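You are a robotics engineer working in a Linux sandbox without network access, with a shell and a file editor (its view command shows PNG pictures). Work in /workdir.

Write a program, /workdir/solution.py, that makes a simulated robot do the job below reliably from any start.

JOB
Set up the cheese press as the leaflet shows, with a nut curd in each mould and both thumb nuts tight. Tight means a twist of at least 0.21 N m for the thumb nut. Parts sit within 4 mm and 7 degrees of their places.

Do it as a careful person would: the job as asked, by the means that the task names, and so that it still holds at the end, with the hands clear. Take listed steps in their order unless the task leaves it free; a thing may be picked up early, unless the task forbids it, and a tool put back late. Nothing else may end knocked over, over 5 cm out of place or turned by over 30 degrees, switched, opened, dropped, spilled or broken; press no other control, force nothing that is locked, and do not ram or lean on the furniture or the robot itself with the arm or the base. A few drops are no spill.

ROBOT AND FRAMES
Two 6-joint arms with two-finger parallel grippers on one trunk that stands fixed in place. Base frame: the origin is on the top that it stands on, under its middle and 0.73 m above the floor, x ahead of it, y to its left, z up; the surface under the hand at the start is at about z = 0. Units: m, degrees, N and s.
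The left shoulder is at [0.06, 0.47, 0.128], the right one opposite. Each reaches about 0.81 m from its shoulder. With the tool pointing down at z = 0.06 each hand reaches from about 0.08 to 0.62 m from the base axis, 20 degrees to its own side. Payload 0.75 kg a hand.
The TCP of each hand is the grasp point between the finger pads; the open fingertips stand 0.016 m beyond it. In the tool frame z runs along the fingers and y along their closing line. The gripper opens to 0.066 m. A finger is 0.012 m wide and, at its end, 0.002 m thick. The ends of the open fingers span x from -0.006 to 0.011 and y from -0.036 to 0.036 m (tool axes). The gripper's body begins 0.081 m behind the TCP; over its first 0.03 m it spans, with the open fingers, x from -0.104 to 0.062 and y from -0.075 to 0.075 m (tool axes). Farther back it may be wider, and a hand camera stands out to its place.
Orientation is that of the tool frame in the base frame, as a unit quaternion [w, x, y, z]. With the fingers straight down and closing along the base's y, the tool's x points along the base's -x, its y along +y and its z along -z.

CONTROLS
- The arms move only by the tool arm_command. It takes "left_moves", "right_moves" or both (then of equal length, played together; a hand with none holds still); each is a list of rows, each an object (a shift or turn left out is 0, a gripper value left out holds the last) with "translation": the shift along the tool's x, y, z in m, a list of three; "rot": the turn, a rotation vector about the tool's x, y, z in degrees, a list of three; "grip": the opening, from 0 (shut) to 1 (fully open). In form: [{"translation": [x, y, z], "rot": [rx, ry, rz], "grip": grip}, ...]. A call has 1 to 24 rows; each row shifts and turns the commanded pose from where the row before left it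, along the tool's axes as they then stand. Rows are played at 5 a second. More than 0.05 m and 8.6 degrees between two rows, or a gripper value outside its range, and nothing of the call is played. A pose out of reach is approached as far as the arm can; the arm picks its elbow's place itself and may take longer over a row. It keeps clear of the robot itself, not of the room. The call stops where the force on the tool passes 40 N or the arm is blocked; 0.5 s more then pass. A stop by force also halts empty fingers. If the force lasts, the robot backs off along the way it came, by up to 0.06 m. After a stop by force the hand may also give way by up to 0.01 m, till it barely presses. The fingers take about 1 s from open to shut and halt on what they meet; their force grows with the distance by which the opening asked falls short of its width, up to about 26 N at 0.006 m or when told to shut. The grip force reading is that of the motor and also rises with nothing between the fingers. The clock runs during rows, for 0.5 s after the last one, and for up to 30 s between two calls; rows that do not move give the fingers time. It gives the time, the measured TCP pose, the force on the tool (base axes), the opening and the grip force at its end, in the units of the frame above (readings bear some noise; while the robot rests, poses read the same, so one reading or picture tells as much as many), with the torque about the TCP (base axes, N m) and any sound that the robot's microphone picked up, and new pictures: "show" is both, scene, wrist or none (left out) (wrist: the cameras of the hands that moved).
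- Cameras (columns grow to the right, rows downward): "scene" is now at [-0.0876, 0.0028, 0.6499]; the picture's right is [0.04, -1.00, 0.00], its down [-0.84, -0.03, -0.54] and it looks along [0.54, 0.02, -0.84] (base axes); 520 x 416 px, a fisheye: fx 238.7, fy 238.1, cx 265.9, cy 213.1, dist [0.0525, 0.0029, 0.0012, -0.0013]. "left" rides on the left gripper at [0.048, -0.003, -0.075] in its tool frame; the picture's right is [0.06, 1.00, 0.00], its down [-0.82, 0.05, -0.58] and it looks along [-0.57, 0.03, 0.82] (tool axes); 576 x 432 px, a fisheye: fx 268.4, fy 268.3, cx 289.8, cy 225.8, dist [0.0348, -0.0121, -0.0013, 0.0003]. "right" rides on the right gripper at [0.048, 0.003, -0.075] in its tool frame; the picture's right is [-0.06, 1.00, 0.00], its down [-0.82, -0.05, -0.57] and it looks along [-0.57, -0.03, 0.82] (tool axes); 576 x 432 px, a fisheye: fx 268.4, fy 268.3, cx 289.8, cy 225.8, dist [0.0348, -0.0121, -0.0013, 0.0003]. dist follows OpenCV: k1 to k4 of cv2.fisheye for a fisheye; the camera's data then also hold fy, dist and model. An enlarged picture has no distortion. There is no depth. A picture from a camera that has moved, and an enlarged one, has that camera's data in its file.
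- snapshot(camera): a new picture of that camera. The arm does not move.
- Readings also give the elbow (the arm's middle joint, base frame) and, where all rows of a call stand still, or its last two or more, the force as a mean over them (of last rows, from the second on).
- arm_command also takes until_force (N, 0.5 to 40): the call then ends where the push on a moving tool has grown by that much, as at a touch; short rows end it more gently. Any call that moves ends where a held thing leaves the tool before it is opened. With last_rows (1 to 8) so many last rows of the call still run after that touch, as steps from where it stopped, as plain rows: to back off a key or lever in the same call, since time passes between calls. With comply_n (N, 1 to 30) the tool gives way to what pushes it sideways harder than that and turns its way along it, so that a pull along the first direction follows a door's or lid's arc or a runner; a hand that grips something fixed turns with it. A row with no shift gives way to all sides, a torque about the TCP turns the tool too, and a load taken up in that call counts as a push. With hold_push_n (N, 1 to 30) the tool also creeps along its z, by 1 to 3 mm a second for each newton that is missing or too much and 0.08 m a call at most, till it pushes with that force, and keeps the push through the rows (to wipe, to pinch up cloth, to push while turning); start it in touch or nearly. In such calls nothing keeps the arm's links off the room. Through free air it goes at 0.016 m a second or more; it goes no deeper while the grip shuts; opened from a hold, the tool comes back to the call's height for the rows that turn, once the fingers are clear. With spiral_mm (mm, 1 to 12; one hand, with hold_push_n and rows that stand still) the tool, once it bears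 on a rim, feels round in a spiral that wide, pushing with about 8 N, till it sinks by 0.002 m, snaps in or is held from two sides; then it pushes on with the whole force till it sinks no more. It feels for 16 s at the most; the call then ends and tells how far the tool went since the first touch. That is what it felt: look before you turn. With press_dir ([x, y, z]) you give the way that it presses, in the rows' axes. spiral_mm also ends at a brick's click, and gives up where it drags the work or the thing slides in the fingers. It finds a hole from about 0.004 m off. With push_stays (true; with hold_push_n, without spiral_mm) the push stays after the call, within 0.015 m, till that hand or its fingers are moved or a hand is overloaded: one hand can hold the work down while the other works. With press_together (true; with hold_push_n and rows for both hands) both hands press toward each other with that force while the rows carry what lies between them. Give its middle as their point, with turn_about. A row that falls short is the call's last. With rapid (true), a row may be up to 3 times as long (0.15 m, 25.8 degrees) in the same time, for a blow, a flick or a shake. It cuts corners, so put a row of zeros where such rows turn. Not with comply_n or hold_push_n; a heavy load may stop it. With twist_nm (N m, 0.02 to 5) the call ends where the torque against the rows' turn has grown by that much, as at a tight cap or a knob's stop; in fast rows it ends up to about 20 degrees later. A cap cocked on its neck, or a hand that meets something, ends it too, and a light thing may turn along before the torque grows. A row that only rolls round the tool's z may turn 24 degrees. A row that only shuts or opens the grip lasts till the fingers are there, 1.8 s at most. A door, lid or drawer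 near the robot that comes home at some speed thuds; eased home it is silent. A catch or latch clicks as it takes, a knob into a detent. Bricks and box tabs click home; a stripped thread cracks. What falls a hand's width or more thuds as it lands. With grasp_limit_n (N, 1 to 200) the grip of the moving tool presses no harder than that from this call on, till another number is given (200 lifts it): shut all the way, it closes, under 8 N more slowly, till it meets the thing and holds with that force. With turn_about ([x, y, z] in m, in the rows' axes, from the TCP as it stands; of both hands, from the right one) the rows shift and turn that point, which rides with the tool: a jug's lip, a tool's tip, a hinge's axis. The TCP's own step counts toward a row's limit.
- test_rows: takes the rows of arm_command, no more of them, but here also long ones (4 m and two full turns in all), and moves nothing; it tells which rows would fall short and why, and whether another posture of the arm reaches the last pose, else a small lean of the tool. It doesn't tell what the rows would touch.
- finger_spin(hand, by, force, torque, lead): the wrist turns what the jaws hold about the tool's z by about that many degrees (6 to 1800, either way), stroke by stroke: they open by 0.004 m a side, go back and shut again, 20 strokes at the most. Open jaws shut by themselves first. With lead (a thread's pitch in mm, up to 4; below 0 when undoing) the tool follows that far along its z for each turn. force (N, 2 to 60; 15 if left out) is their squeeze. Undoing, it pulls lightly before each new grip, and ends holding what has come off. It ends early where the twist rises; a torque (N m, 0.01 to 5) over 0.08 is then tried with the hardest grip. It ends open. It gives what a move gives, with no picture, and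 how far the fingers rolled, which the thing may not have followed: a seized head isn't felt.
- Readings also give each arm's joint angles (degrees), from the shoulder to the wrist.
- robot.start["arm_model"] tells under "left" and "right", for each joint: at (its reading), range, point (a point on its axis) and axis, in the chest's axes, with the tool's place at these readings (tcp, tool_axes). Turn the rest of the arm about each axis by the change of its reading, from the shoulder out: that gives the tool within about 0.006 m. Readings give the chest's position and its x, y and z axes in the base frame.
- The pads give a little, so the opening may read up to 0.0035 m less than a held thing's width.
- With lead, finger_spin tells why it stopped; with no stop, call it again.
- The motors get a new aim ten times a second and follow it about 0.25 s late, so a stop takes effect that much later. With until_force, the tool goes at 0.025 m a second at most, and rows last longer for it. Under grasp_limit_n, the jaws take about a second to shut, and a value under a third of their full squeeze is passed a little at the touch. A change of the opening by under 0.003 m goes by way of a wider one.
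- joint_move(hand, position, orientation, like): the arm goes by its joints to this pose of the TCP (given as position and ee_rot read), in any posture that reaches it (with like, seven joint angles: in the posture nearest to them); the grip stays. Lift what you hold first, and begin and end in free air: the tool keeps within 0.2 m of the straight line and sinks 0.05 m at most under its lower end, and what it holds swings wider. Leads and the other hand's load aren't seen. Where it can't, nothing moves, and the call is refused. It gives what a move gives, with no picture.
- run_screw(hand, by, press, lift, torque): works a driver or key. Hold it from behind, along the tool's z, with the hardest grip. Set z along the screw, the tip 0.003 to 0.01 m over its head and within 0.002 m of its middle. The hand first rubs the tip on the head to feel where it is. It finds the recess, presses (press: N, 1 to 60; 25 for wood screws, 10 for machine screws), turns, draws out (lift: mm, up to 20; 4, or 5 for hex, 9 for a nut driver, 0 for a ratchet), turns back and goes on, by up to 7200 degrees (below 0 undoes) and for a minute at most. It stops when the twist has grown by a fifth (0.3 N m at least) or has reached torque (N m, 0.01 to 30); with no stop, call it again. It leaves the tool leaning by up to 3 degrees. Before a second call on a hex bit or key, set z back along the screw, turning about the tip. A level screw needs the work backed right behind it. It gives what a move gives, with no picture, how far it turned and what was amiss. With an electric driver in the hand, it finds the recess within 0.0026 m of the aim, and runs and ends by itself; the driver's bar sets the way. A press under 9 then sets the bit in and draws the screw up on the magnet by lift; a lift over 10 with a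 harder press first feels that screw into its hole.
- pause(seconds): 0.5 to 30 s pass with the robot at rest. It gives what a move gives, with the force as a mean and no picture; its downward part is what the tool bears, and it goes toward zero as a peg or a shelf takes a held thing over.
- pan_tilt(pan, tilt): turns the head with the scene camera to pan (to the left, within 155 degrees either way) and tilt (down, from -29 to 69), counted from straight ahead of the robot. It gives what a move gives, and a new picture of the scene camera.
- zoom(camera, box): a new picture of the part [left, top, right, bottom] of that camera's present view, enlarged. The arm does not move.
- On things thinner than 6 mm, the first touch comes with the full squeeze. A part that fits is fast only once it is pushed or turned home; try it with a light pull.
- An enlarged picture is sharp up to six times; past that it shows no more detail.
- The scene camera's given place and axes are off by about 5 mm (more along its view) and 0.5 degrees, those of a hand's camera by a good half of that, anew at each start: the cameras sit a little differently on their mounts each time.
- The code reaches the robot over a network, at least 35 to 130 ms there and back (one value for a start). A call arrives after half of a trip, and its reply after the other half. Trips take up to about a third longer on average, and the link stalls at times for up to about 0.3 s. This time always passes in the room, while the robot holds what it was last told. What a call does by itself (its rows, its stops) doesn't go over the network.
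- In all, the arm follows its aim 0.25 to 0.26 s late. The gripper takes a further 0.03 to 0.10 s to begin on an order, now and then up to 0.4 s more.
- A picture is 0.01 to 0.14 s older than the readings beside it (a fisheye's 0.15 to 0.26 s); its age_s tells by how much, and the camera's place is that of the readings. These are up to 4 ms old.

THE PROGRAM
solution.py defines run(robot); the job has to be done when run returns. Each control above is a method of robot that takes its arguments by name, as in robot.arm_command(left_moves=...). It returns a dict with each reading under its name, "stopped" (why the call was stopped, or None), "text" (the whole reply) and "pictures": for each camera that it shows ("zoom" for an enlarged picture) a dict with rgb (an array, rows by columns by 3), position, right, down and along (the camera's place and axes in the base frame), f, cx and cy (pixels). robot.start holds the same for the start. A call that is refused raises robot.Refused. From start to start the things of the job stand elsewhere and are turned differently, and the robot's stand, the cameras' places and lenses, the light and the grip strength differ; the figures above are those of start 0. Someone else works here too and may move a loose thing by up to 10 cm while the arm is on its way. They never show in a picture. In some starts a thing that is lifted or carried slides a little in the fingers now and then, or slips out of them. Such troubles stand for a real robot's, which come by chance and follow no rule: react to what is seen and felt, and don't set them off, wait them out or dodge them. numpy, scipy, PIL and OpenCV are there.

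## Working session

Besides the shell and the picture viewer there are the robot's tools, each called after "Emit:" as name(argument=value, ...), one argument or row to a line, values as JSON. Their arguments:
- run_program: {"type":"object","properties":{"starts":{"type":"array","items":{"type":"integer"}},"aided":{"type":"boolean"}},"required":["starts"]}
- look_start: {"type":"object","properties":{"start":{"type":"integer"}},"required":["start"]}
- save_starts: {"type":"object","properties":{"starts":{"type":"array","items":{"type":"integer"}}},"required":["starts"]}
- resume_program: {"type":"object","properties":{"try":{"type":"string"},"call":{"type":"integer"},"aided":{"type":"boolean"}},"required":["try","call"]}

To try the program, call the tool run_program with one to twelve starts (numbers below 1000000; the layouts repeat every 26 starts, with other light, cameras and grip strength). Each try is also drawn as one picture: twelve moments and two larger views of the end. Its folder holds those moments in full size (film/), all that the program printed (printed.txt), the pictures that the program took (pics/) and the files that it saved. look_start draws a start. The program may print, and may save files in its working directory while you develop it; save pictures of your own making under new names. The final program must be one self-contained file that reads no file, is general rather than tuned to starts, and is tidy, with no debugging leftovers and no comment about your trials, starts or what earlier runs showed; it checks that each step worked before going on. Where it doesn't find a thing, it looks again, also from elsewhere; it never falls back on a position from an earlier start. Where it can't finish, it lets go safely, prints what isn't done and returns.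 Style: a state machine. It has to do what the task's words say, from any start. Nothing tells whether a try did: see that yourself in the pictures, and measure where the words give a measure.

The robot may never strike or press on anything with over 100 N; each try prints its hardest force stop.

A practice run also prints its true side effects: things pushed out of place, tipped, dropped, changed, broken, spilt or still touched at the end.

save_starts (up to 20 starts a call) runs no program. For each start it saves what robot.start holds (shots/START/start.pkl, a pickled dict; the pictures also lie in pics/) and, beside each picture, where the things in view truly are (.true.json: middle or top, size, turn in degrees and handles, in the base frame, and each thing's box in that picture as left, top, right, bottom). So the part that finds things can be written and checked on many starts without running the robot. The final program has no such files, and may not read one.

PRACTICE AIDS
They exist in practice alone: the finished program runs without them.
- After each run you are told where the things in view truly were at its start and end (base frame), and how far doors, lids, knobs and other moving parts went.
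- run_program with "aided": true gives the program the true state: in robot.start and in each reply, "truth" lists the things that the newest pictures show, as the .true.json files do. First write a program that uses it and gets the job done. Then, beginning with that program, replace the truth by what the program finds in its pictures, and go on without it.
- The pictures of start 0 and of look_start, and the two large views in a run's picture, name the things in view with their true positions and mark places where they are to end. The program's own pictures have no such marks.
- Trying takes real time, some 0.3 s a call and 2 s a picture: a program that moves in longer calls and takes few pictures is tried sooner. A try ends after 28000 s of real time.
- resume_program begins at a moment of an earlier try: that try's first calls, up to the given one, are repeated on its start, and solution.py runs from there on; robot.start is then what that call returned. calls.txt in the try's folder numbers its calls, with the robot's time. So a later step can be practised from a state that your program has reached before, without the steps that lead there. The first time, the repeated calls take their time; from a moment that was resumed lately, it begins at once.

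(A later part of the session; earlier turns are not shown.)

Emit:
run_program(
  starts=[26000,26001,26002,26005,26006,26008,26010,26011,26012,26017,26019,26021],
)

```text
start 26000: the program ran to its end; ended at 1406 s after 973 calls; force stops 0; side effects: none; picture: runs/052_start26000/film.png
truly, at the start (base frame, m): press base middle [0.244, -0.188, 0.083], turned -100.0 degrees; drain disc middle [0.209, 0.179, 0.015], turned 125.0 degrees; drain disc middle [0.31, -0.369, 0.015], turned 46.0 degrees; cheese mould middle [0.418, 0.256, 0.035], turned -14.0 degrees; cheese mould middle [0.527, -0.401, 0.025], turned 159.0 degrees; nut curd middle [0.294, 0.003, 0.024], turned -63.0 degrees; nut curd middle [0.204, -0.019, 0.024], turned -178.0 degrees; wooden follower middle [0.373, 0.183, 0.028], turned 84.0 degrees; wooden follower middle [0.207, -0.44, 0.028], turned -165.0 degrees; press spring middle [0.459, -0.044, 0.022], turned 65.0 degrees; press spring middle [0.398, -0.402, 0.022], turned 111.0 degrees; cross bar middle [0.41, -0.067, 0.016], turned 91.0 degrees; thumb nut middle [0.311, 0.247, 0.018], turned -25.0 degrees; thumb nut middle [0.34, -0.474, 0.01], turned -155.0 degrees; green prep board middle [0.342, -0.102, 0.005], turned -91.0 degrees; leaflet middle [0.624, -0.084, 0.133], turned -90.0 degrees
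truly, at the end (base frame, m): press base middle [0.244, -0.188, 0.083], turned -100.0 degrees; cheese mould middle [0.237, -0.23, 0.051], turned -94.0 degrees; cheese mould middle [0.251, -0.148, 0.051], turned 120.0 degrees; wooden follower middle [0.251, -0.148, 0.082], turned 145.0 degrees; wooden follower middle [0.238, -0.23, 0.082], turned -136.0 degrees; press spring middle [0.227, -0.286, 0.124], turned -35.0 degrees; press spring middle [0.261, -0.089, 0.124], turned 80.0 degrees; cross bar middle [0.244, -0.188, 0.106], turned 80.0 degrees; thumb nut middle [0.227, -0.287, 0.144], turned 154.0 degrees; thumb nut middle [0.262, -0.09, 0.144], turned 44.0 degrees; cream cloth middle [0.357, 0.4, 0.009], its own corners [[0.234, 0.305, 0.001], [0.241, 0.456, 0.001], [0.479, 0.5, 0.001], [0.478, 0.34, 0.001]], 43% lying open; red cloth middle [0.339, -0.614, 0.005], its own corners [[0.474, -0.544, 0.001], [0.467, -0.689, 0.001], [0.217, -0.715, 0.001], [0.209, -0.578, 0.001]], 56% lying open; green prep board middle [0.342, -0.101, 0.005], turned -91.0 degrees
The press is set up and both thumb nuts are tight.

start 26001: the program ran to its end; ended at 1431 s after 1019 calls; force stops 0; side effects: none; picture: runs/052_start26001/film.png
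truly, at the start (base frame, m): press base middle [0.347, -0.128, 0.083], turned 90.0 degrees; drain disc middle [0.385, 0.216, 0.015], turned 28.0 degrees; drain disc middle [0.45, -0.435, 0.015], turned 107.0 degrees; cheese mould middle [0.178, 0.028, 0.032], turned 0.0 degrees; cheese mould middle [0.164, -0.258, 0.03], turned -70.0 degrees; nut curd middle [0.179, 0.202, 0.021], turned 90.0 degrees; nut curd middle [0.243, -0.096, 0.024], turned -71.0 degrees; wooden follower middle [0.482, 0.007, 0.028], turned 0.0 degrees; wooden follower middle [0.289, -0.478, 0.026], turned 109.0 degrees; press spring middle [0.324, 0.198, 0.022], turned -58.0 degrees; press spring middle [0.48, -0.292, 0.022], turned -156.0 degrees; cross bar middle [0.425, -0.11, 0.016], turned -90.0 degrees; thumb nut middle [0.273, 0.248, 0.018], turned 138.0 degrees; thumb nut middle [0.546, -0.385, 0.008], turned 5.0 degrees; green prep board middle [0.35, -0.11, 0.005], turned -90.0 degrees; cream cloth middle [0.357, 0.4, 0.009], its own corners [[0.234, 0.305, 0.001], [0.241, 0.456, 0.001], [0.479, 0.501, 0.001], [0.478, 0.34, 0.001]], 43% lying open
truly, at the end (base frame, m): press base middle [0.346, -0.127, 0.083], turned 90.0 degrees; cheese mould middle [0.345, -0.085, 0.051], turned 58.0 degrees; cheese mould middle [0.346, -0.169, 0.051], turned -169.0 degrees; wooden follower middle [0.346, -0.085, 0.082], turned 31.0 degrees; wooden follower middle [0.346, -0.168, 0.082], turned 77.0 degrees; press spring middle [0.344, -0.028, 0.124], turned -69.0 degrees; press spring middle [0.345, -0.227, 0.124], turned -177.0 degrees; cross bar middle [0.345, -0.127, 0.106], turned -90.0 degrees; thumb nut middle [0.345, -0.027, 0.144], turned 123.0 degrees; thumb nut middle [0.347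, -0.227, 0.144], turned 41.0 degrees; cream cloth middle [0.357, 0.4, 0.009], its own corners [[0.234, 0.305, 0.001], [0.241, 0.456, 0.001], [0.479, 0.501, 0.001], [0.478, 0.34, 0.001]], 43% lying open; red cloth middle [0.34, -0.614, 0.005], its own corners [[0.475, -0.544, 0.001], [0.468, -0.689, 0.001], [0.217, -0.715, 0.001], [0.21, -0.578, 0.001]], 56% lying open; green prep board middle [0.35, -0.11, 0.005], turned -90.0 degrees; leaflet middle [0.623, -0.11, 0.133], turned -90.0 degrees
Setback in begin: the right camera does not show its fingers clearly
The press is set up and both thumb nuts are tight.

start 26002: the program ran to its end; ended at 1437 s after 1033 calls; force stops 0; side effects: none; picture: runs/052_start26002/film.png
truly, at the start (base frame, m): press base middle [0.298, -0.059, 0.083], turned -91.0 degrees; drain disc middle [0.136, 0.12, 0.005], turned 21.0 degrees; drain disc middle [0.282, -0.338, 0.015], turned 115.0 degrees; cheese mould middle [0.429, 0.157, 0.035], turned 109.0 degrees; cheese mould middle [0.405, -0.407, 0.035], turned 124.0 degrees; nut curd middle [0.35, 0.226, 0.024], turned 14.0 degrees; nut curd middle [0.172, -0.125, 0.021], turned 62.0 degrees; wooden follower middle [0.282, 0.274, 0.028], turned 172.0 degrees; wooden follower middle [0.205, -0.304, 0.028], turned -14.0 degrees; press spring middle [0.289, 0.141, 0.022], turned -127.0 degrees; press spring middle [0.163, -0.016, 0.008], turned -91.0 degrees; cross bar middle [0.418, -0.062, 0.016], turned -91.0 degrees; thumb nut middle [0.497, 0.291, 0.018], turned -75.0 degrees; thumb nut middle [0.47, -0.142, 0.018], turned -3.0 degrees; green prep board middle [0.343, -0.06, 0.005], turned -91.0 degrees; cream cloth middle [0.357, 0.45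, 0.009], its own corners [[0.234, 0.355, 0.001], [0.241, 0.506, 0.001], [0.479, 0.55, 0.001], [0.478, 0.39, 0.001]], 43% lying open
truly, at the end (base frame, m): press base middle [0.298, -0.059, 0.083], turned -91.0 degrees; cheese mould middle [0.296, -0.102, 0.051], turned 108.0 degrees; cheese mould middle [0.298, -0.018, 0.051], turned 114.0 degrees; wooden follower middle [0.298, -0.018, 0.082], turned -179.0 degrees; wooden follower middle [0.297, -0.102, 0.082], turned -5.0 degrees; press spring middle [0.299, 0.04, 0.124], turned -138.0 degrees; press spring middle [0.297, -0.158, 0.124], turned -68.0 degrees; cross bar middle [0.298, -0.059, 0.106], turned -91.0 degrees; thumb nut middle [0.3, 0.041, 0.144], turned -176.0 degrees; thumb nut middle [0.296, -0.159, 0.144], turned 76.0 degrees; cream cloth middle [0.357, 0.45, 0.009], its own corners [[0.234, 0.355, 0.001], [0.241, 0.506, 0.001], [0.479, 0.55, 0.001], [0.478, 0.39, 0.001]], 43% lying open; red cloth middle [0.339, -0.564, 0.005], its own corners [[0.474, -0.494, 0.001], [0.467, -0.639, 0.001], [0.217, -0.665, 0.001], [0.209, -0.528, 0.001]], 56% lying open; green prep board middle [0.343, -0.06, 0.005], turned -91.0 degrees
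Setback in lower: the spring does not go down into its place
The press is set up and both thumb nuts are tight.

start 26005: the program ran to its end; ended at 674 s after 449 calls; force stops 0; side effects: none; picture: runs/052_start26005/film.png
truly, at the start (base frame, m): press base middle [0.305, -0.01, 0.083], turned -90.0 degrees; drain disc middle [0.192, 0.267, 0.015], turned 69.0 degrees; drain disc middle [0.194, -0.296, 0.015], turned 54.0 degrees; cheese mould middle [0.171, 0.165, 0.031], turned -23.0 degrees; cheese mould middle [0.192, -0.069, 0.035], turned -1.0 degrees; nut curd middle [0.43, 0.163, 0.024], turned -95.0 degrees; nut curd middle [0.435, -0.368, 0.024], turned 165.0 degrees; wooden follower middle [0.352, 0.294, 0.028], turned -120.0 degrees; wooden follower middle [0.281, -0.24, 0.028], turned -75.0 degrees; press spring middle [0.258, 0.363, 0.012], turned 88.0 degrees; press spring middle [0.269, -0.296, 0.022], turned 2.0 degrees; cross bar middle [0.425, -0.01, 0.016], turned -90.0 degrees; thumb nut middle [0.506, 0.329, 0.018], turned 129.0 degrees; thumb nut middle [0.491, -0.049, 0.018], turned 52.0 degrees; green prep board middle [0.35, -0.01, 0.005], turned -90.0 degrees; leaflet middle [0.623, -0.01, 0.133], turned -90.0 degrees
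truly, at the end (base frame, m): press base middle [0.305, -0.01, 0.083], turned -90.0 degrees; cheese mould middle [0.306, 0.032, 0.051], turned 32.0 degrees; cheese mould middle [0.305, -0.05, 0.051], turned -101.0 degrees; wooden follower middle [0.306, 0.032, 0.082], turned -110.0 degrees; wooden follower middle [0.306, -0.05, 0.082], turned -85.0 degrees; press spring middle [0.258, 0.363, 0.012], turned 88.0 degrees; press spring middle [0.269, -0.296, 0.022], turned 2.0 degrees; cross bar middle [0.374, -0.025, 0.016], turned -87.0 degrees; thumb nut middle [0.506, 0.329, 0.018], turned 129.0 degrees; thumb nut middle [0.491, -0.049, 0.018], turned 52.0 degrees; cream cloth middle [0.357, 0.5, 0.009], its own corners [[0.234, 0.405, 0.001], [0.241, 0.556, 0.001], [0.479, 0.601, 0.001], [0.478, 0.44, 0.001]], 43% lying open; red cloth middle [0.34, -0.514, 0.005], its own corners [[0.475, -0.444, 0.001], [0.468, -0.589, 0.001], [0.217, -0.615, 0.001], [0.21, -0.478, 0.001]], 56% lying open; green prep board middle [0.35, -0.01, 0.005], turned -90.0 degrees
Setback in carry: the right arm stopped in row 11 (right hand): the held thing left the tool; the commanded pose is now the measured one
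Setback in prepare: there is no way to take a bar to the press
Setback in prepare: there is no way to take a bar to the press
Setback in prepare: there is no way to take a bar to the press
Setback in prepare: there is no way to take a bar to the press
Not done: 1 x bar to be put on the press; 2 x spring to be put on the press; 2 x nut to be put on the press; 2 x nut to be tightened

start 26006: the program ran to its end; ended at 1213 s after 866 calls; force stops 0; side effects: none; picture: runs/052_start26006/film.png
truly, at the start (base frame, m): press base middle [0.283, 0.055, 0.083], turned -80.0 degrees; drain disc middle [0.179, 0.285, 0.012], turned 142.0 degrees; drain disc middle [0.178, -0.282, 0.012], turned 86.0 degrees; cheese mould middle [0.299, 0.283, 0.035], turned 89.0 degrees; cheese mould middle [0.536, -0.343, 0.03], turned -31.0 degrees; nut curd middle [0.161, 0.178, 0.014], turned -145.0 degrees; nut curd middle [0.158, -0.101, 0.014], turned 153.0 degrees; wooden follower middle [0.395, 0.152, 0.028], turned -88.0 degrees; wooden follower middle [0.43, -0.265, 0.028], turned -27.0 degrees; press spring middle [0.338, 0.369, 0.012], turned 130.0 degrees; press spring middle [0.309, -0.178, 0.022], turned -59.0 degrees; cross bar middle [0.425, -0.01, 0.016], turned -90.0 degrees; thumb nut middle [0.498, 0.325, 0.018], turned -4.0 degrees; thumb nut middle [0.347, -0.124, 0.018], turned 86.0 degrees; red cloth middle [0.339, -0.514, 0.005], its own corners [[0.474, -0.444, 0.001], [0.467, -0.589, 0.001], [0.217, -0.615, 0.001], [0.209, -0.478, 0.001]], 56% lying open; cream cloth middle [0.357, 0.5, 0.009], its own corners [[0.234, 0.405, 0.001], [0.241, 0.556, 0.001], [0.479, 0.6, 0.001], [0.478, 0.44, 0.001]], 43% lying open
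truly, at the end (base frame, m): press base middle [0.284, 0.055, 0.083], turned -81.0 degrees; cheese mould middle [0.291, 0.014, 0.051], turned 118.0 degrees; cheese mould middle [0.278, 0.097, 0.051], turned 27.0 degrees; wooden follower middle [0.278, 0.097, 0.082], turned -69.0 degrees; wooden follower middle [0.292, 0.015, 0.082], turned -42.0 degrees; press spring middle [0.267, 0.153, 0.124], turned 140.0 degrees; press spring middle [0.3, -0.044, 0.124], turned -69.0 degrees; cross bar middle [0.284, 0.054, 0.106], turned -81.0 degrees; thumb nut middle [0.268, 0.154, 0.144], turned -100.0 degrees; thumb nut middle [0.3, -0.044, 0.144], turned -166.0 degrees; cream cloth middle [0.357, 0.5, 0.009], its own corners [[0.234, 0.405, 0.001], [0.241, 0.556, 0.001], [0.479, 0.6, 0.001], [0.478, 0.44, 0.001]], 43% lying open; red cloth middle [0.339, -0.514, 0.005], its own corners [[0.474, -0.444, 0.001], [0.467, -0.589, 0.001], [0.217, -0.615, 0.001], [0.209, -0.478, 0.001]], 56% lying open; green prep board middle [0.35, -0.01, 0.005], turned -90.0 degrees
Setback in reach: the mould is no longer where it was
The press is set up and both thumb nuts are tight.

start 26008: the program ran to its end; ended at 1166 s after 837 calls; force stops 0; side effects: none; picture: runs/052_start26008/film.png
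truly, at the start (base frame, m): press base middle [0.303, 0.033, 0.083], turned -90.0 degrees; drain disc middle [0.375, 0.315, 0.015], turned 100.0 degrees; drain disc middle [0.322, -0.252, 0.015], turned 57.0 degrees; cheese mould middle [0.161, 0.32, 0.03], turned 107.0 degrees; cheese mould middle [0.537, -0.282, 0.03], turned -89.0 degrees; nut curd middle [0.458, 0.405, 0.02], turned 172.0 degrees; nut curd middle [0.444, -0.262, 0.024], turned 152.0 degrees; wooden follower middle [0.465, 0.25, 0.028], turned -100.0 degrees; wooden follower middle [0.194, -0.254, 0.028], turned -124.0 degrees; press spring middle [0.379, 0.16, 0.022], turned 54.0 degrees; press spring middle [0.19, 0.024, 0.022], turned 171.0 degrees; cross bar middle [0.477, 0.015, 0.016], turned -100.0 degrees; thumb nut middle [0.354, 0.226, 0.018], turned -169.0 degrees; thumb nut middle [0.192, -0.142, 0.018], turned 55.0 degrees; green prep board middle [0.348, 0.032, 0.005], turned -90.0 degrees; cream cloth middle [0.357, 0.55, 0.009], its own corners [[0.234, 0.455, 0.001], [0.241, 0.606, 0.001], [0.479, 0.651, 0.001], [0.478, 0.49, 0.001]], 43% lying open
truly, at the end (base frame, m): press base middle [0.304, 0.033, 0.083], turned -91.0 degrees; cheese mould middle [0.304, 0.077, 0.051], turned 23.0 degrees; cheese mould middle [0.303, -0.01, 0.051], turned -74.0 degrees; wooden follower middle [0.304, 0.076, 0.082], turned -81.0 degrees; wooden follower middle [0.303, -0.011, 0.082], turned -125.0 degrees; press spring middle [0.305, 0.132, 0.124], turned 42.0 degrees; press spring middle [0.303, -0.066, 0.124], turned -170.0 degrees; cross bar middle [0.304, 0.032, 0.106], turned -91.0 degrees; thumb nut middle [0.305, 0.133, 0.144], turned 79.0 degrees; thumb nut middle [0.302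, -0.067, 0.144], turned 164.0 degrees; red cloth middle [0.34, -0.464, 0.005], its own corners [[0.475, -0.394, 0.001], [0.468, -0.539, 0.001], [0.217, -0.565, 0.001], [0.21, -0.428, 0.001]], 56% lying open; cream cloth middle [0.357, 0.55, 0.009], its own corners [[0.234, 0.455, 0.001], [0.241, 0.606, 0.001], [0.479, 0.651, 0.001], [0.478, 0.49, 0.001]], 43% lying open; green prep board middle [0.348, 0.032, 0.005], turned -90.0 degrees
The press is set up and both thumb nuts are tight.

start 26010: the program ran to its end; ended at 1141 s after 812 calls; force stops 0; side effects: none; picture: runs/052_start26010/film.png
truly, at the start (base frame, m): press base middle [0.305, -0.01, 0.083], turned -90.0 degrees; drain disc middle [0.399, 0.365, 0.011], turned 128.0 degrees; drain disc middle [0.187, -0.344, 0.014], turned -103.0 degrees; cheese mould middle [0.265, 0.317, 0.035], turned 155.0 degrees; cheese mould middle [0.512, -0.368, 0.031], turned -116.0 degrees; nut curd middle [0.36, 0.216, 0.024], turned 26.0 degrees; nut curd middle [0.262, -0.277, 0.024], turned 18.0 degrees; wooden follower middle [0.437, 0.207, 0.028], turned 170.0 degrees; wooden follower middle [0.369, -0.328, 0.028], turned 62.0 degrees; press spring middle [0.173, -0.018, 0.012], turned -162.0 degrees; press spring middle [0.273, -0.345, 0.022], turned 104.0 degrees; cross bar middle [0.425, -0.01, 0.016], turned -90.0 degrees; thumb nut middle [0.497, 0.183, 0.018], turned 2.0 degrees; thumb nut middle [0.179, -0.117, 0.01], turned 147.0 degrees; green prep board middle [0.35, -0.01, 0.005], turned -90.0 degrees; leaflet middle [0.627, -0.02, 0.133], turned -91.0 degrees
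truly, at the end (base frame, m): press base middle [0.305, -0.01, 0.083], turned -90.0 degrees; cheese mould middle [0.306, 0.031, 0.051], turned 164.0 degrees; cheese mould middle [0.305, -0.051, 0.051], turned 51.0 degrees; wooden follower middle [0.305, 0.03, 0.082], turned -171.0 degrees; wooden follower middle [0.305, -0.05, 0.082], turned 51.0 degrees; press spring middle [0.305, 0.089, 0.124], turned 167.0 degrees; press spring middle [0.305, -0.109, 0.124], turned 103.0 degrees; cross bar middle [0.305, -0.01, 0.106], turned -90.0 degrees; thumb nut middle [0.305, 0.09, 0.144], turned -89.0 degrees; thumb nut middle [0.305, -0.11, 0.144], turned -145.0 degrees; cream cloth middle [0.357, 0.5, 0.009], its own corners [[0.234, 0.405, 0.001], [0.241, 0.556, 0.001], [0.479, 0.6, 0.001], [0.478, 0.44, 0.001]], 43% lying open; red cloth middle [0.339, -0.514, 0.005], its own corners [[0.474, -0.444, 0.001], [0.467, -0.589, 0.001], [0.217, -0.615, 0.001], [0.209, -0.478, 0.001]], 56% lying open; green prep board middle [0.35, -0.01, 0.005], turned -90.0 degrees
The press is set up and both thumb nuts are tight.

start 26011: the program ran to its end; ended at 1193 s after 859 calls; force stops 0; side effects: none; picture: runs/052_start26011/film.png
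truly, at the start (base frame, m): press base middle [0.305, 0.04, 0.083], turned -90.0 degrees; drain disc middle [0.29, 0.281, 0.015], turned -50.0 degrees; drain disc middle [0.146, -0.271, 0.005], turned -171.0 degrees; cheese mould middle [0.445, 0.303, 0.035], turned 66.0 degrees; cheese mould middle [0.516, -0.32, 0.03], turned 175.0 degrees; nut curd middle [0.177, 0.237, 0.02], turned 94.0 degrees; nut curd middle [0.179, -0.155, 0.021], turned 88.0 degrees; wooden follower middle [0.169, 0.158, 0.023], turned -24.0 degrees; wooden follower middle [0.18, 0.013, 0.025], turned -172.0 degrees; press spring middle [0.319, 0.222, 0.022], turned -163.0 degrees; press spring middle [0.242, -0.292, 0.022], turned -153.0 degrees; cross bar middle [0.441, 0.055, 0.016], turned -73.0 degrees; thumb nut middle [0.201, 0.357, 0.018], turned -22.0 degrees; thumb nut middle [0.306, -0.306, 0.018], turned 173.0 degrees; green prep board middle [0.35, 0.04, 0.005], turned -90.0 degrees; cream cloth middle [0.357, 0.55, 0.009], its own corners [[0.234, 0.455, 0.001], [0.241, 0.606, 0.001], [0.479, 0.651, 0.001], [0.478, 0.49, 0.001]], 43% lying open
truly, at the end (base frame, m): press base middle [0.305, 0.04, 0.083], turned -90.0 degrees; cheese mould middle [0.306, -0.002, 0.051], turned 86.0 degrees; cheese mould middle [0.305, 0.081, 0.051], turned 96.0 degrees; wooden follower middle [0.304, 0.081, 0.082], turned -73.0 degrees; wooden follower middle [0.306, -0.001, 0.082], turned -124.0 degrees; press spring middle [0.304, 0.139, 0.124], turned -175.0 degrees; press spring middle [0.305, -0.059, 0.124], turned -140.0 degrees; cross bar middle [0.305, 0.04, 0.106], turned -90.0 degrees; thumb nut middle [0.305, 0.14, 0.144], turned -163.0 degrees; thumb nut middle [0.305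, -0.06, 0.144], turned -78.0 degrees; red cloth middle [0.34, -0.464, 0.005], its own corners [[0.475, -0.394, 0.001], [0.468, -0.539, 0.001], [0.217, -0.565, 0.001], [0.21, -0.428, 0.001]], 56% lying open; cream cloth middle [0.357, 0.55, 0.009], its own corners [[0.234, 0.455, 0.001], [0.241, 0.606, 0.001], [0.479, 0.651, 0.001], [0.478, 0.49, 0.001]], 43% lying open; green prep board middle [0.35, 0.04, 0.005], turned -90.0 degrees
The press is set up and both thumb nuts are tight.

start 26012: the program ran to its end; ended at 1229 s after 844 calls; force stops 0; side effects: none; picture: runs/052_start26012/film.png
truly, at the start (base frame, m): press base middle [0.305, -0.11, 0.083], turned -90.0 degrees; drain disc middle [0.141, -0.016, 0.005], turned -54.0 degrees; drain disc middle [0.416, -0.442, 0.015], turned -10.0 degrees; cheese mould middle [0.537, 0.207, 0.03], turned -17.0 degrees; cheese mould middle [0.375, -0.314, 0.035], turned -5.0 degrees; nut curd middle [0.273, 0.227, 0.024], turned -33.0 degrees; nut curd middle [0.217, -0.006, 0.024], turned -101.0 degrees; wooden follower middle [0.425, 0.054, 0.028], turned 79.0 degrees; wooden follower middle [0.326, -0.396, 0.028], turned 117.0 degrees; press spring middle [0.301, 0.113, 0.022], turned 27.0 degrees; press spring middle [0.177, -0.309, 0.012], turned 36.0 degrees; cross bar middle [0.425, -0.11, 0.016], turned -90.0 degrees; thumb nut middle [0.378, 0.185, 0.018], turned -173.0 degrees; thumb nut middle [0.217, -0.163, 0.018], turned -74.0 degrees; green prep board middle [0.35, -0.11, 0.005], turned -90.0 degrees; leaflet middle [0.632, -0.114, 0.133], turned -91.0 degrees
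truly, at the end (base frame, m): press base middle [0.304, -0.11, 0.083], turned -90.0 degrees; cheese mould middle [0.304, -0.15, 0.051], turned -161.0 degrees; cheese mould middle [0.305, -0.068, 0.051], turned -15.0 degrees; wooden follower middle [0.306, -0.068, 0.082], turned -70.0 degrees; wooden follower middle [0.305, -0.15, 0.082], turned 107.0 degrees; press spring middle [0.305, -0.01, 0.124], turned 25.0 degrees; press spring middle [0.306, -0.209, 0.124], turned 28.0 degrees; cross bar middle [0.304, -0.11, 0.106], turned -90.0 degrees; thumb nut middle [0.304, -0.01, 0.144], turned -63.0 degrees; thumb nut middle [0.305, -0.21, 0.144], turned 83.0 degrees; cream cloth middle [0.357, 0.4, 0.009], its own corners [[0.234, 0.305, 0.001], [0.241, 0.456, 0.001], [0.479, 0.501, 0.001], [0.478, 0.34, 0.001]], 43% lying open; red cloth middle [0.34, -0.614, 0.005], its own corners [[0.475, -0.544, 0.001], [0.468, -0.689, 0.001], [0.217, -0.715, 0.001], [0.21, -0.578, 0.001]], 56% lying open; green prep board middle [0.35, -0.11, 0.005], turned -90.0 degrees
The press is set up and both thumb nuts are tight.

start 26017: the program ran to its end; ended at 1317 s after 908 calls; force stops 0; side effects: none; picture: runs/052_start26017/film.png
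truly, at the start (base frame, m): press base middle [0.305, -0.11, 0.083], turned -90.0 degrees; drain disc middle [0.198, 0.235, 0.015], turned 163.0 degrees; drain disc middle [0.351, -0.35, 0.015], turned -177.0 degrees; cheese mould middle [0.337, 0.082, 0.035], turned 133.0 degrees; cheese mould middle [0.54, -0.377, 0.025], turned -88.0 degrees; nut curd middle [0.165, -0.145, 0.014], turned 91.0 degrees; nut curd middle [0.176, -0.29, 0.02], turned -14.0 degrees; wooden follower middle [0.21, 0.041, 0.028], turned -11.0 degrees; wooden follower middle [0.42, -0.452, 0.028], turned -127.0 degrees; press spring middle [0.292, 0.165, 0.022], turned -36.0 degrees; press spring middle [0.379, -0.138, 0.022], turned 123.0 degrees; cross bar middle [0.455, 0.064, 0.016], turned 86.0 degrees; thumb nut middle [0.324, 0.247, 0.018], turned 0.0 degrees; thumb nut middle [0.47, -0.338, 0.018], turned 171.0 degrees; green prep board middle [0.35, -0.11, 0.005], turned -90.0 degrees; cream cloth middle [0.357, 0.4, 0.009], its own corners [[0.234, 0.305, 0.001], [0.241, 0.456, 0.001], [0.479, 0.501, 0.001], [0.478, 0.34, 0.001]], 43% lying open
truly, at the end (base frame, m): press base middle [0.304, -0.109, 0.083], turned -89.0 degrees; cheese mould middle [0.304, -0.15, 0.051], turned 43.0 degrees; cheese mould middle [0.303, -0.066, 0.051], turned -112.0 degrees; wooden follower middle [0.303, -0.065, 0.082], turned 39.0 degrees; wooden follower middle [0.304, -0.15, 0.082], turned -137.0 degrees; press spring middle [0.302, -0.009, 0.124], turned -118.0 degrees; press spring middle [0.305, -0.208, 0.124], turned -7.0 degrees; cross bar middle [0.304, -0.109, 0.106], turned 90.0 degrees; thumb nut middle [0.303, -0.009, 0.144], turned -137.0 degrees; thumb nut middle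 [0.306, -0.209, 0.144], turned -101.0 degrees; cream cloth middle [0.357, 0.4, 0.009], its own corners [[0.234, 0.305, 0.001], [0.241, 0.456, 0.001], [0.479, 0.501, 0.001], [0.478, 0.34, 0.001]], 43% lying open; red cloth middle [0.34, -0.614, 0.005], its own corners [[0.475, -0.544, 0.001], [0.468, -0.689, 0.001], [0.217, -0.715, 0.001], [0.21, -0.578, 0.001]], 56% lying open; green prep board middle [0.35, -0.11, 0.005], turned -90.0 degrees; leaflet middle [0.625, -0.11, 0.133], turned -90.0 degrees
The press is set up and both thumb nuts are tight.

start 26019: the program ran to its end; ended at 1133 s after 810 calls; force stops 0; side effects: none; picture: runs/052_start26019/film.png
truly, at the start (base frame, m): press base middle [0.248, -0.112, 0.083], turned 92.0 degrees; drain disc middle [0.318, 0.075, 0.015], turned -71.0 degrees; drain disc middle [0.173, -0.339, 0.011], turned 33.0 degrees; cheese mould middle [0.194, 0.085, 0.035], turned -76.0 degrees; cheese mould middle [0.384, -0.376, 0.035], turned 157.0 degrees; nut curd middle [0.355, -0.036, 0.024], turned -24.0 degrees; nut curd middle [0.364, -0.157, 0.024], turned -32.0 degrees; wooden follower middle [0.422, 0.264, 0.024], turned -49.0 degrees; wooden follower middle [0.542, -0.397, 0.018], turned -21.0 degrees; press spring middle [0.355, 0.274, 0.012], turned 89.0 degrees; press spring middle [0.475, -0.057, 0.022], turned 120.0 degrees; cross bar middle [0.425, -0.11, 0.016], turned -90.0 degrees; thumb nut middle [0.179, 0.195, 0.01], turned 180.0 degrees; thumb nut middle [0.202, -0.439, 0.018], turned -27.0 degrees; green prep board middle [0.35, -0.11, 0.005], turned -90.0 degrees; cream cloth middle [0.357, 0.4, 0.009], its own corners [[0.234, 0.305, 0.001], [0.241, 0.456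, 0.001], [0.479, 0.501, 0.001], [0.478, 0.34, 0.001]], 43% lying open
truly, at the end (base frame, m): press base middle [0.248, -0.111, 0.083], turned 93.0 degrees; cheese mould middle [0.25, -0.154, 0.051], turned 6.0 degrees; cheese mould middle [0.246, -0.071, 0.051], turned 150.0 degrees; wooden follower middle [0.246, -0.072, 0.082], turned 133.0 degrees; wooden follower middle [0.25, -0.154, 0.082], turned -50.0 degrees; press spring middle [0.242, -0.012, 0.124], turned 102.0 degrees; press spring middle [0.252, -0.211, 0.124], turned 2.0 degrees; cross bar middle [0.247, -0.112, 0.106], turned -88.0 degrees; thumb nut middle [0.243, -0.012, 0.144], turned 114.0 degrees; thumb nut middle [0.252, -0.211, 0.144], turned 50.0 degrees; cream cloth middle [0.357, 0.4, 0.009], its own corners [[0.234, 0.305, 0.001], [0.241, 0.456, 0.001], [0.479, 0.501, 0.001], [0.478, 0.34, 0.001]], 43% lying open; red cloth middle [0.34, -0.614, 0.005], its own corners [[0.475, -0.544, 0.001], [0.468, -0.689, 0.001], [0.217, -0.715, 0.001], [0.21, -0.578, 0.001]], 56% lying open; green prep board middle [0.35, -0.11, 0.005], turned -90.0 degrees
The press is set up and both thumb nuts are tight.

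start 26021: the program ran to its end; ended at 1234 s after 861 calls; force stops 0; side effects: none; picture: runs/052_start26021/film.png
truly, at the start (base frame, m): press base middle [0.305, -0.11, 0.083], turned -90.0 degrees; drain disc middle [0.201, -0.144, 0.015], turned -81.0 degrees; drain disc middle [0.211, -0.468, 0.015], turned 24.0 degrees; cheese mould middle [0.534, 0.225, 0.03], turned -24.0 degrees; cheese mould middle [0.416, -0.315, 0.035], turned 158.0 degrees; nut curd middle [0.44, 0.099, 0.024], turned -108.0 degrees; nut curd middle [0.487, -0.204, 0.024], turned -83.0 degrees; wooden follower middle [0.266, 0.078, 0.028], turned -69.0 degrees; wooden follower middle [0.175, -0.281, 0.024], turned 76.0 degrees; press spring middle [0.173, -0.011, 0.012], turned -62.0 degrees; press spring middle [0.249, -0.324, 0.022], turned -24.0 degrees; cross bar middle [0.425, -0.11, 0.016], turned -90.0 degrees; thumb nut middle [0.287, 0.216, 0.018], turned 14.0 degrees; thumb nut middle [0.537, -0.39, 0.008], turned 66.0 degrees; green prep board middle [0.35, -0.11, 0.005], turned -90.0 degrees; cream cloth middle [0.357, 0.4, 0.009], its own corners [[0.234, 0.305, 0.001], [0.241, 0.456, 0.001], [0.479, 0.501, 0.001], [0.478, 0.34, 0.001]], 43% lying open
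truly, at the end (base frame, m): press base middle [0.304, -0.109, 0.083], turned -90.0 degrees; cheese mould middle [0.304, -0.152, 0.051], turned -156.0 degrees; cheese mould middle [0.305, -0.069, 0.051], turned 148.0 degrees; wooden follower middle [0.304, -0.068, 0.082], turned -39.0 degrees; wooden follower middle [0.304, -0.153, 0.082], turned 85.0 degrees; press spring middle [0.302, -0.01, 0.124], turned -62.0 degrees; press spring middle [0.305, -0.21, 0.124], turned -34.0 degrees; cross bar middle [0.304, -0.109, 0.106], turned -90.0 degrees; thumb nut middle [0.304, -0.009, 0.144], turned -109.0 degrees; thumb nut middle [0.305, -0.209, 0.144], turned 88.0 degrees; cream cloth middle [0.357, 0.4, 0.009], its own corners [[0.234, 0.305, 0.001], [0.241, 0.456, 0.001], [0.479, 0.501, 0.001], [0.478, 0.34, 0.001]], 43% lying open; red cloth middle [0.34, -0.614, 0.005], its own corners [[0.475, -0.544, 0.001], [0.468, -0.689, 0.001], [0.217, -0.715, 0.001], [0.21, -0.578, 0.001]], 56% lying open; green prep board middle [0.35, -0.11, 0.005], turned -90.0 degrees; leaflet middle [0.623, -0.11, 0.133], turned -90.0 degrees
The press is set up and both thumb nuts are tight.
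```

```bash
cd /workdir; ls runs | tail -15; ls runs/052_start26005 runs/052_start26005/film; cmp solution.py /tmp/solution_v51.py && echo same; tail -30 runs/052_start26005/printed.txt
```

```text
051_start254
051_start257
051_start66
052_start26000
052_start26001
052_start26002
052_start26005
052_start26006
052_start26008
052_start26010
052_start26011
052_start26012
052_start26017
052_start26019
052_start26021
runs/052_start26005:
calls.txt
film
film.png
pics
printed.txt
solution.py

runs/052_start26005/film:
00_0s.png
01_51s.png
02_79s.png
03_122s.png
04_170s.png
05_213s.png
06_287s.png
07_347s.png
08_471s.png
09_576s.png
10_608s.png
11_674s.png
same
Setback in carry: the right arm stopped in row 11 (right hand): the held thing left the tool; the commanded pose is now the measured one
Setback in prepare: there is no way to take a bar to the press
Setback in prepare: there is no way to take a bar to the press
Setback in prepare: there is no way to take a bar to the press
Setback in prepare: there is no way to take a bar to the press
Not done: 1 x bar to be put on the press; 2 x spring to be put on the press; 2 x nut to be put on the press; 2 x nut to be tightened
```

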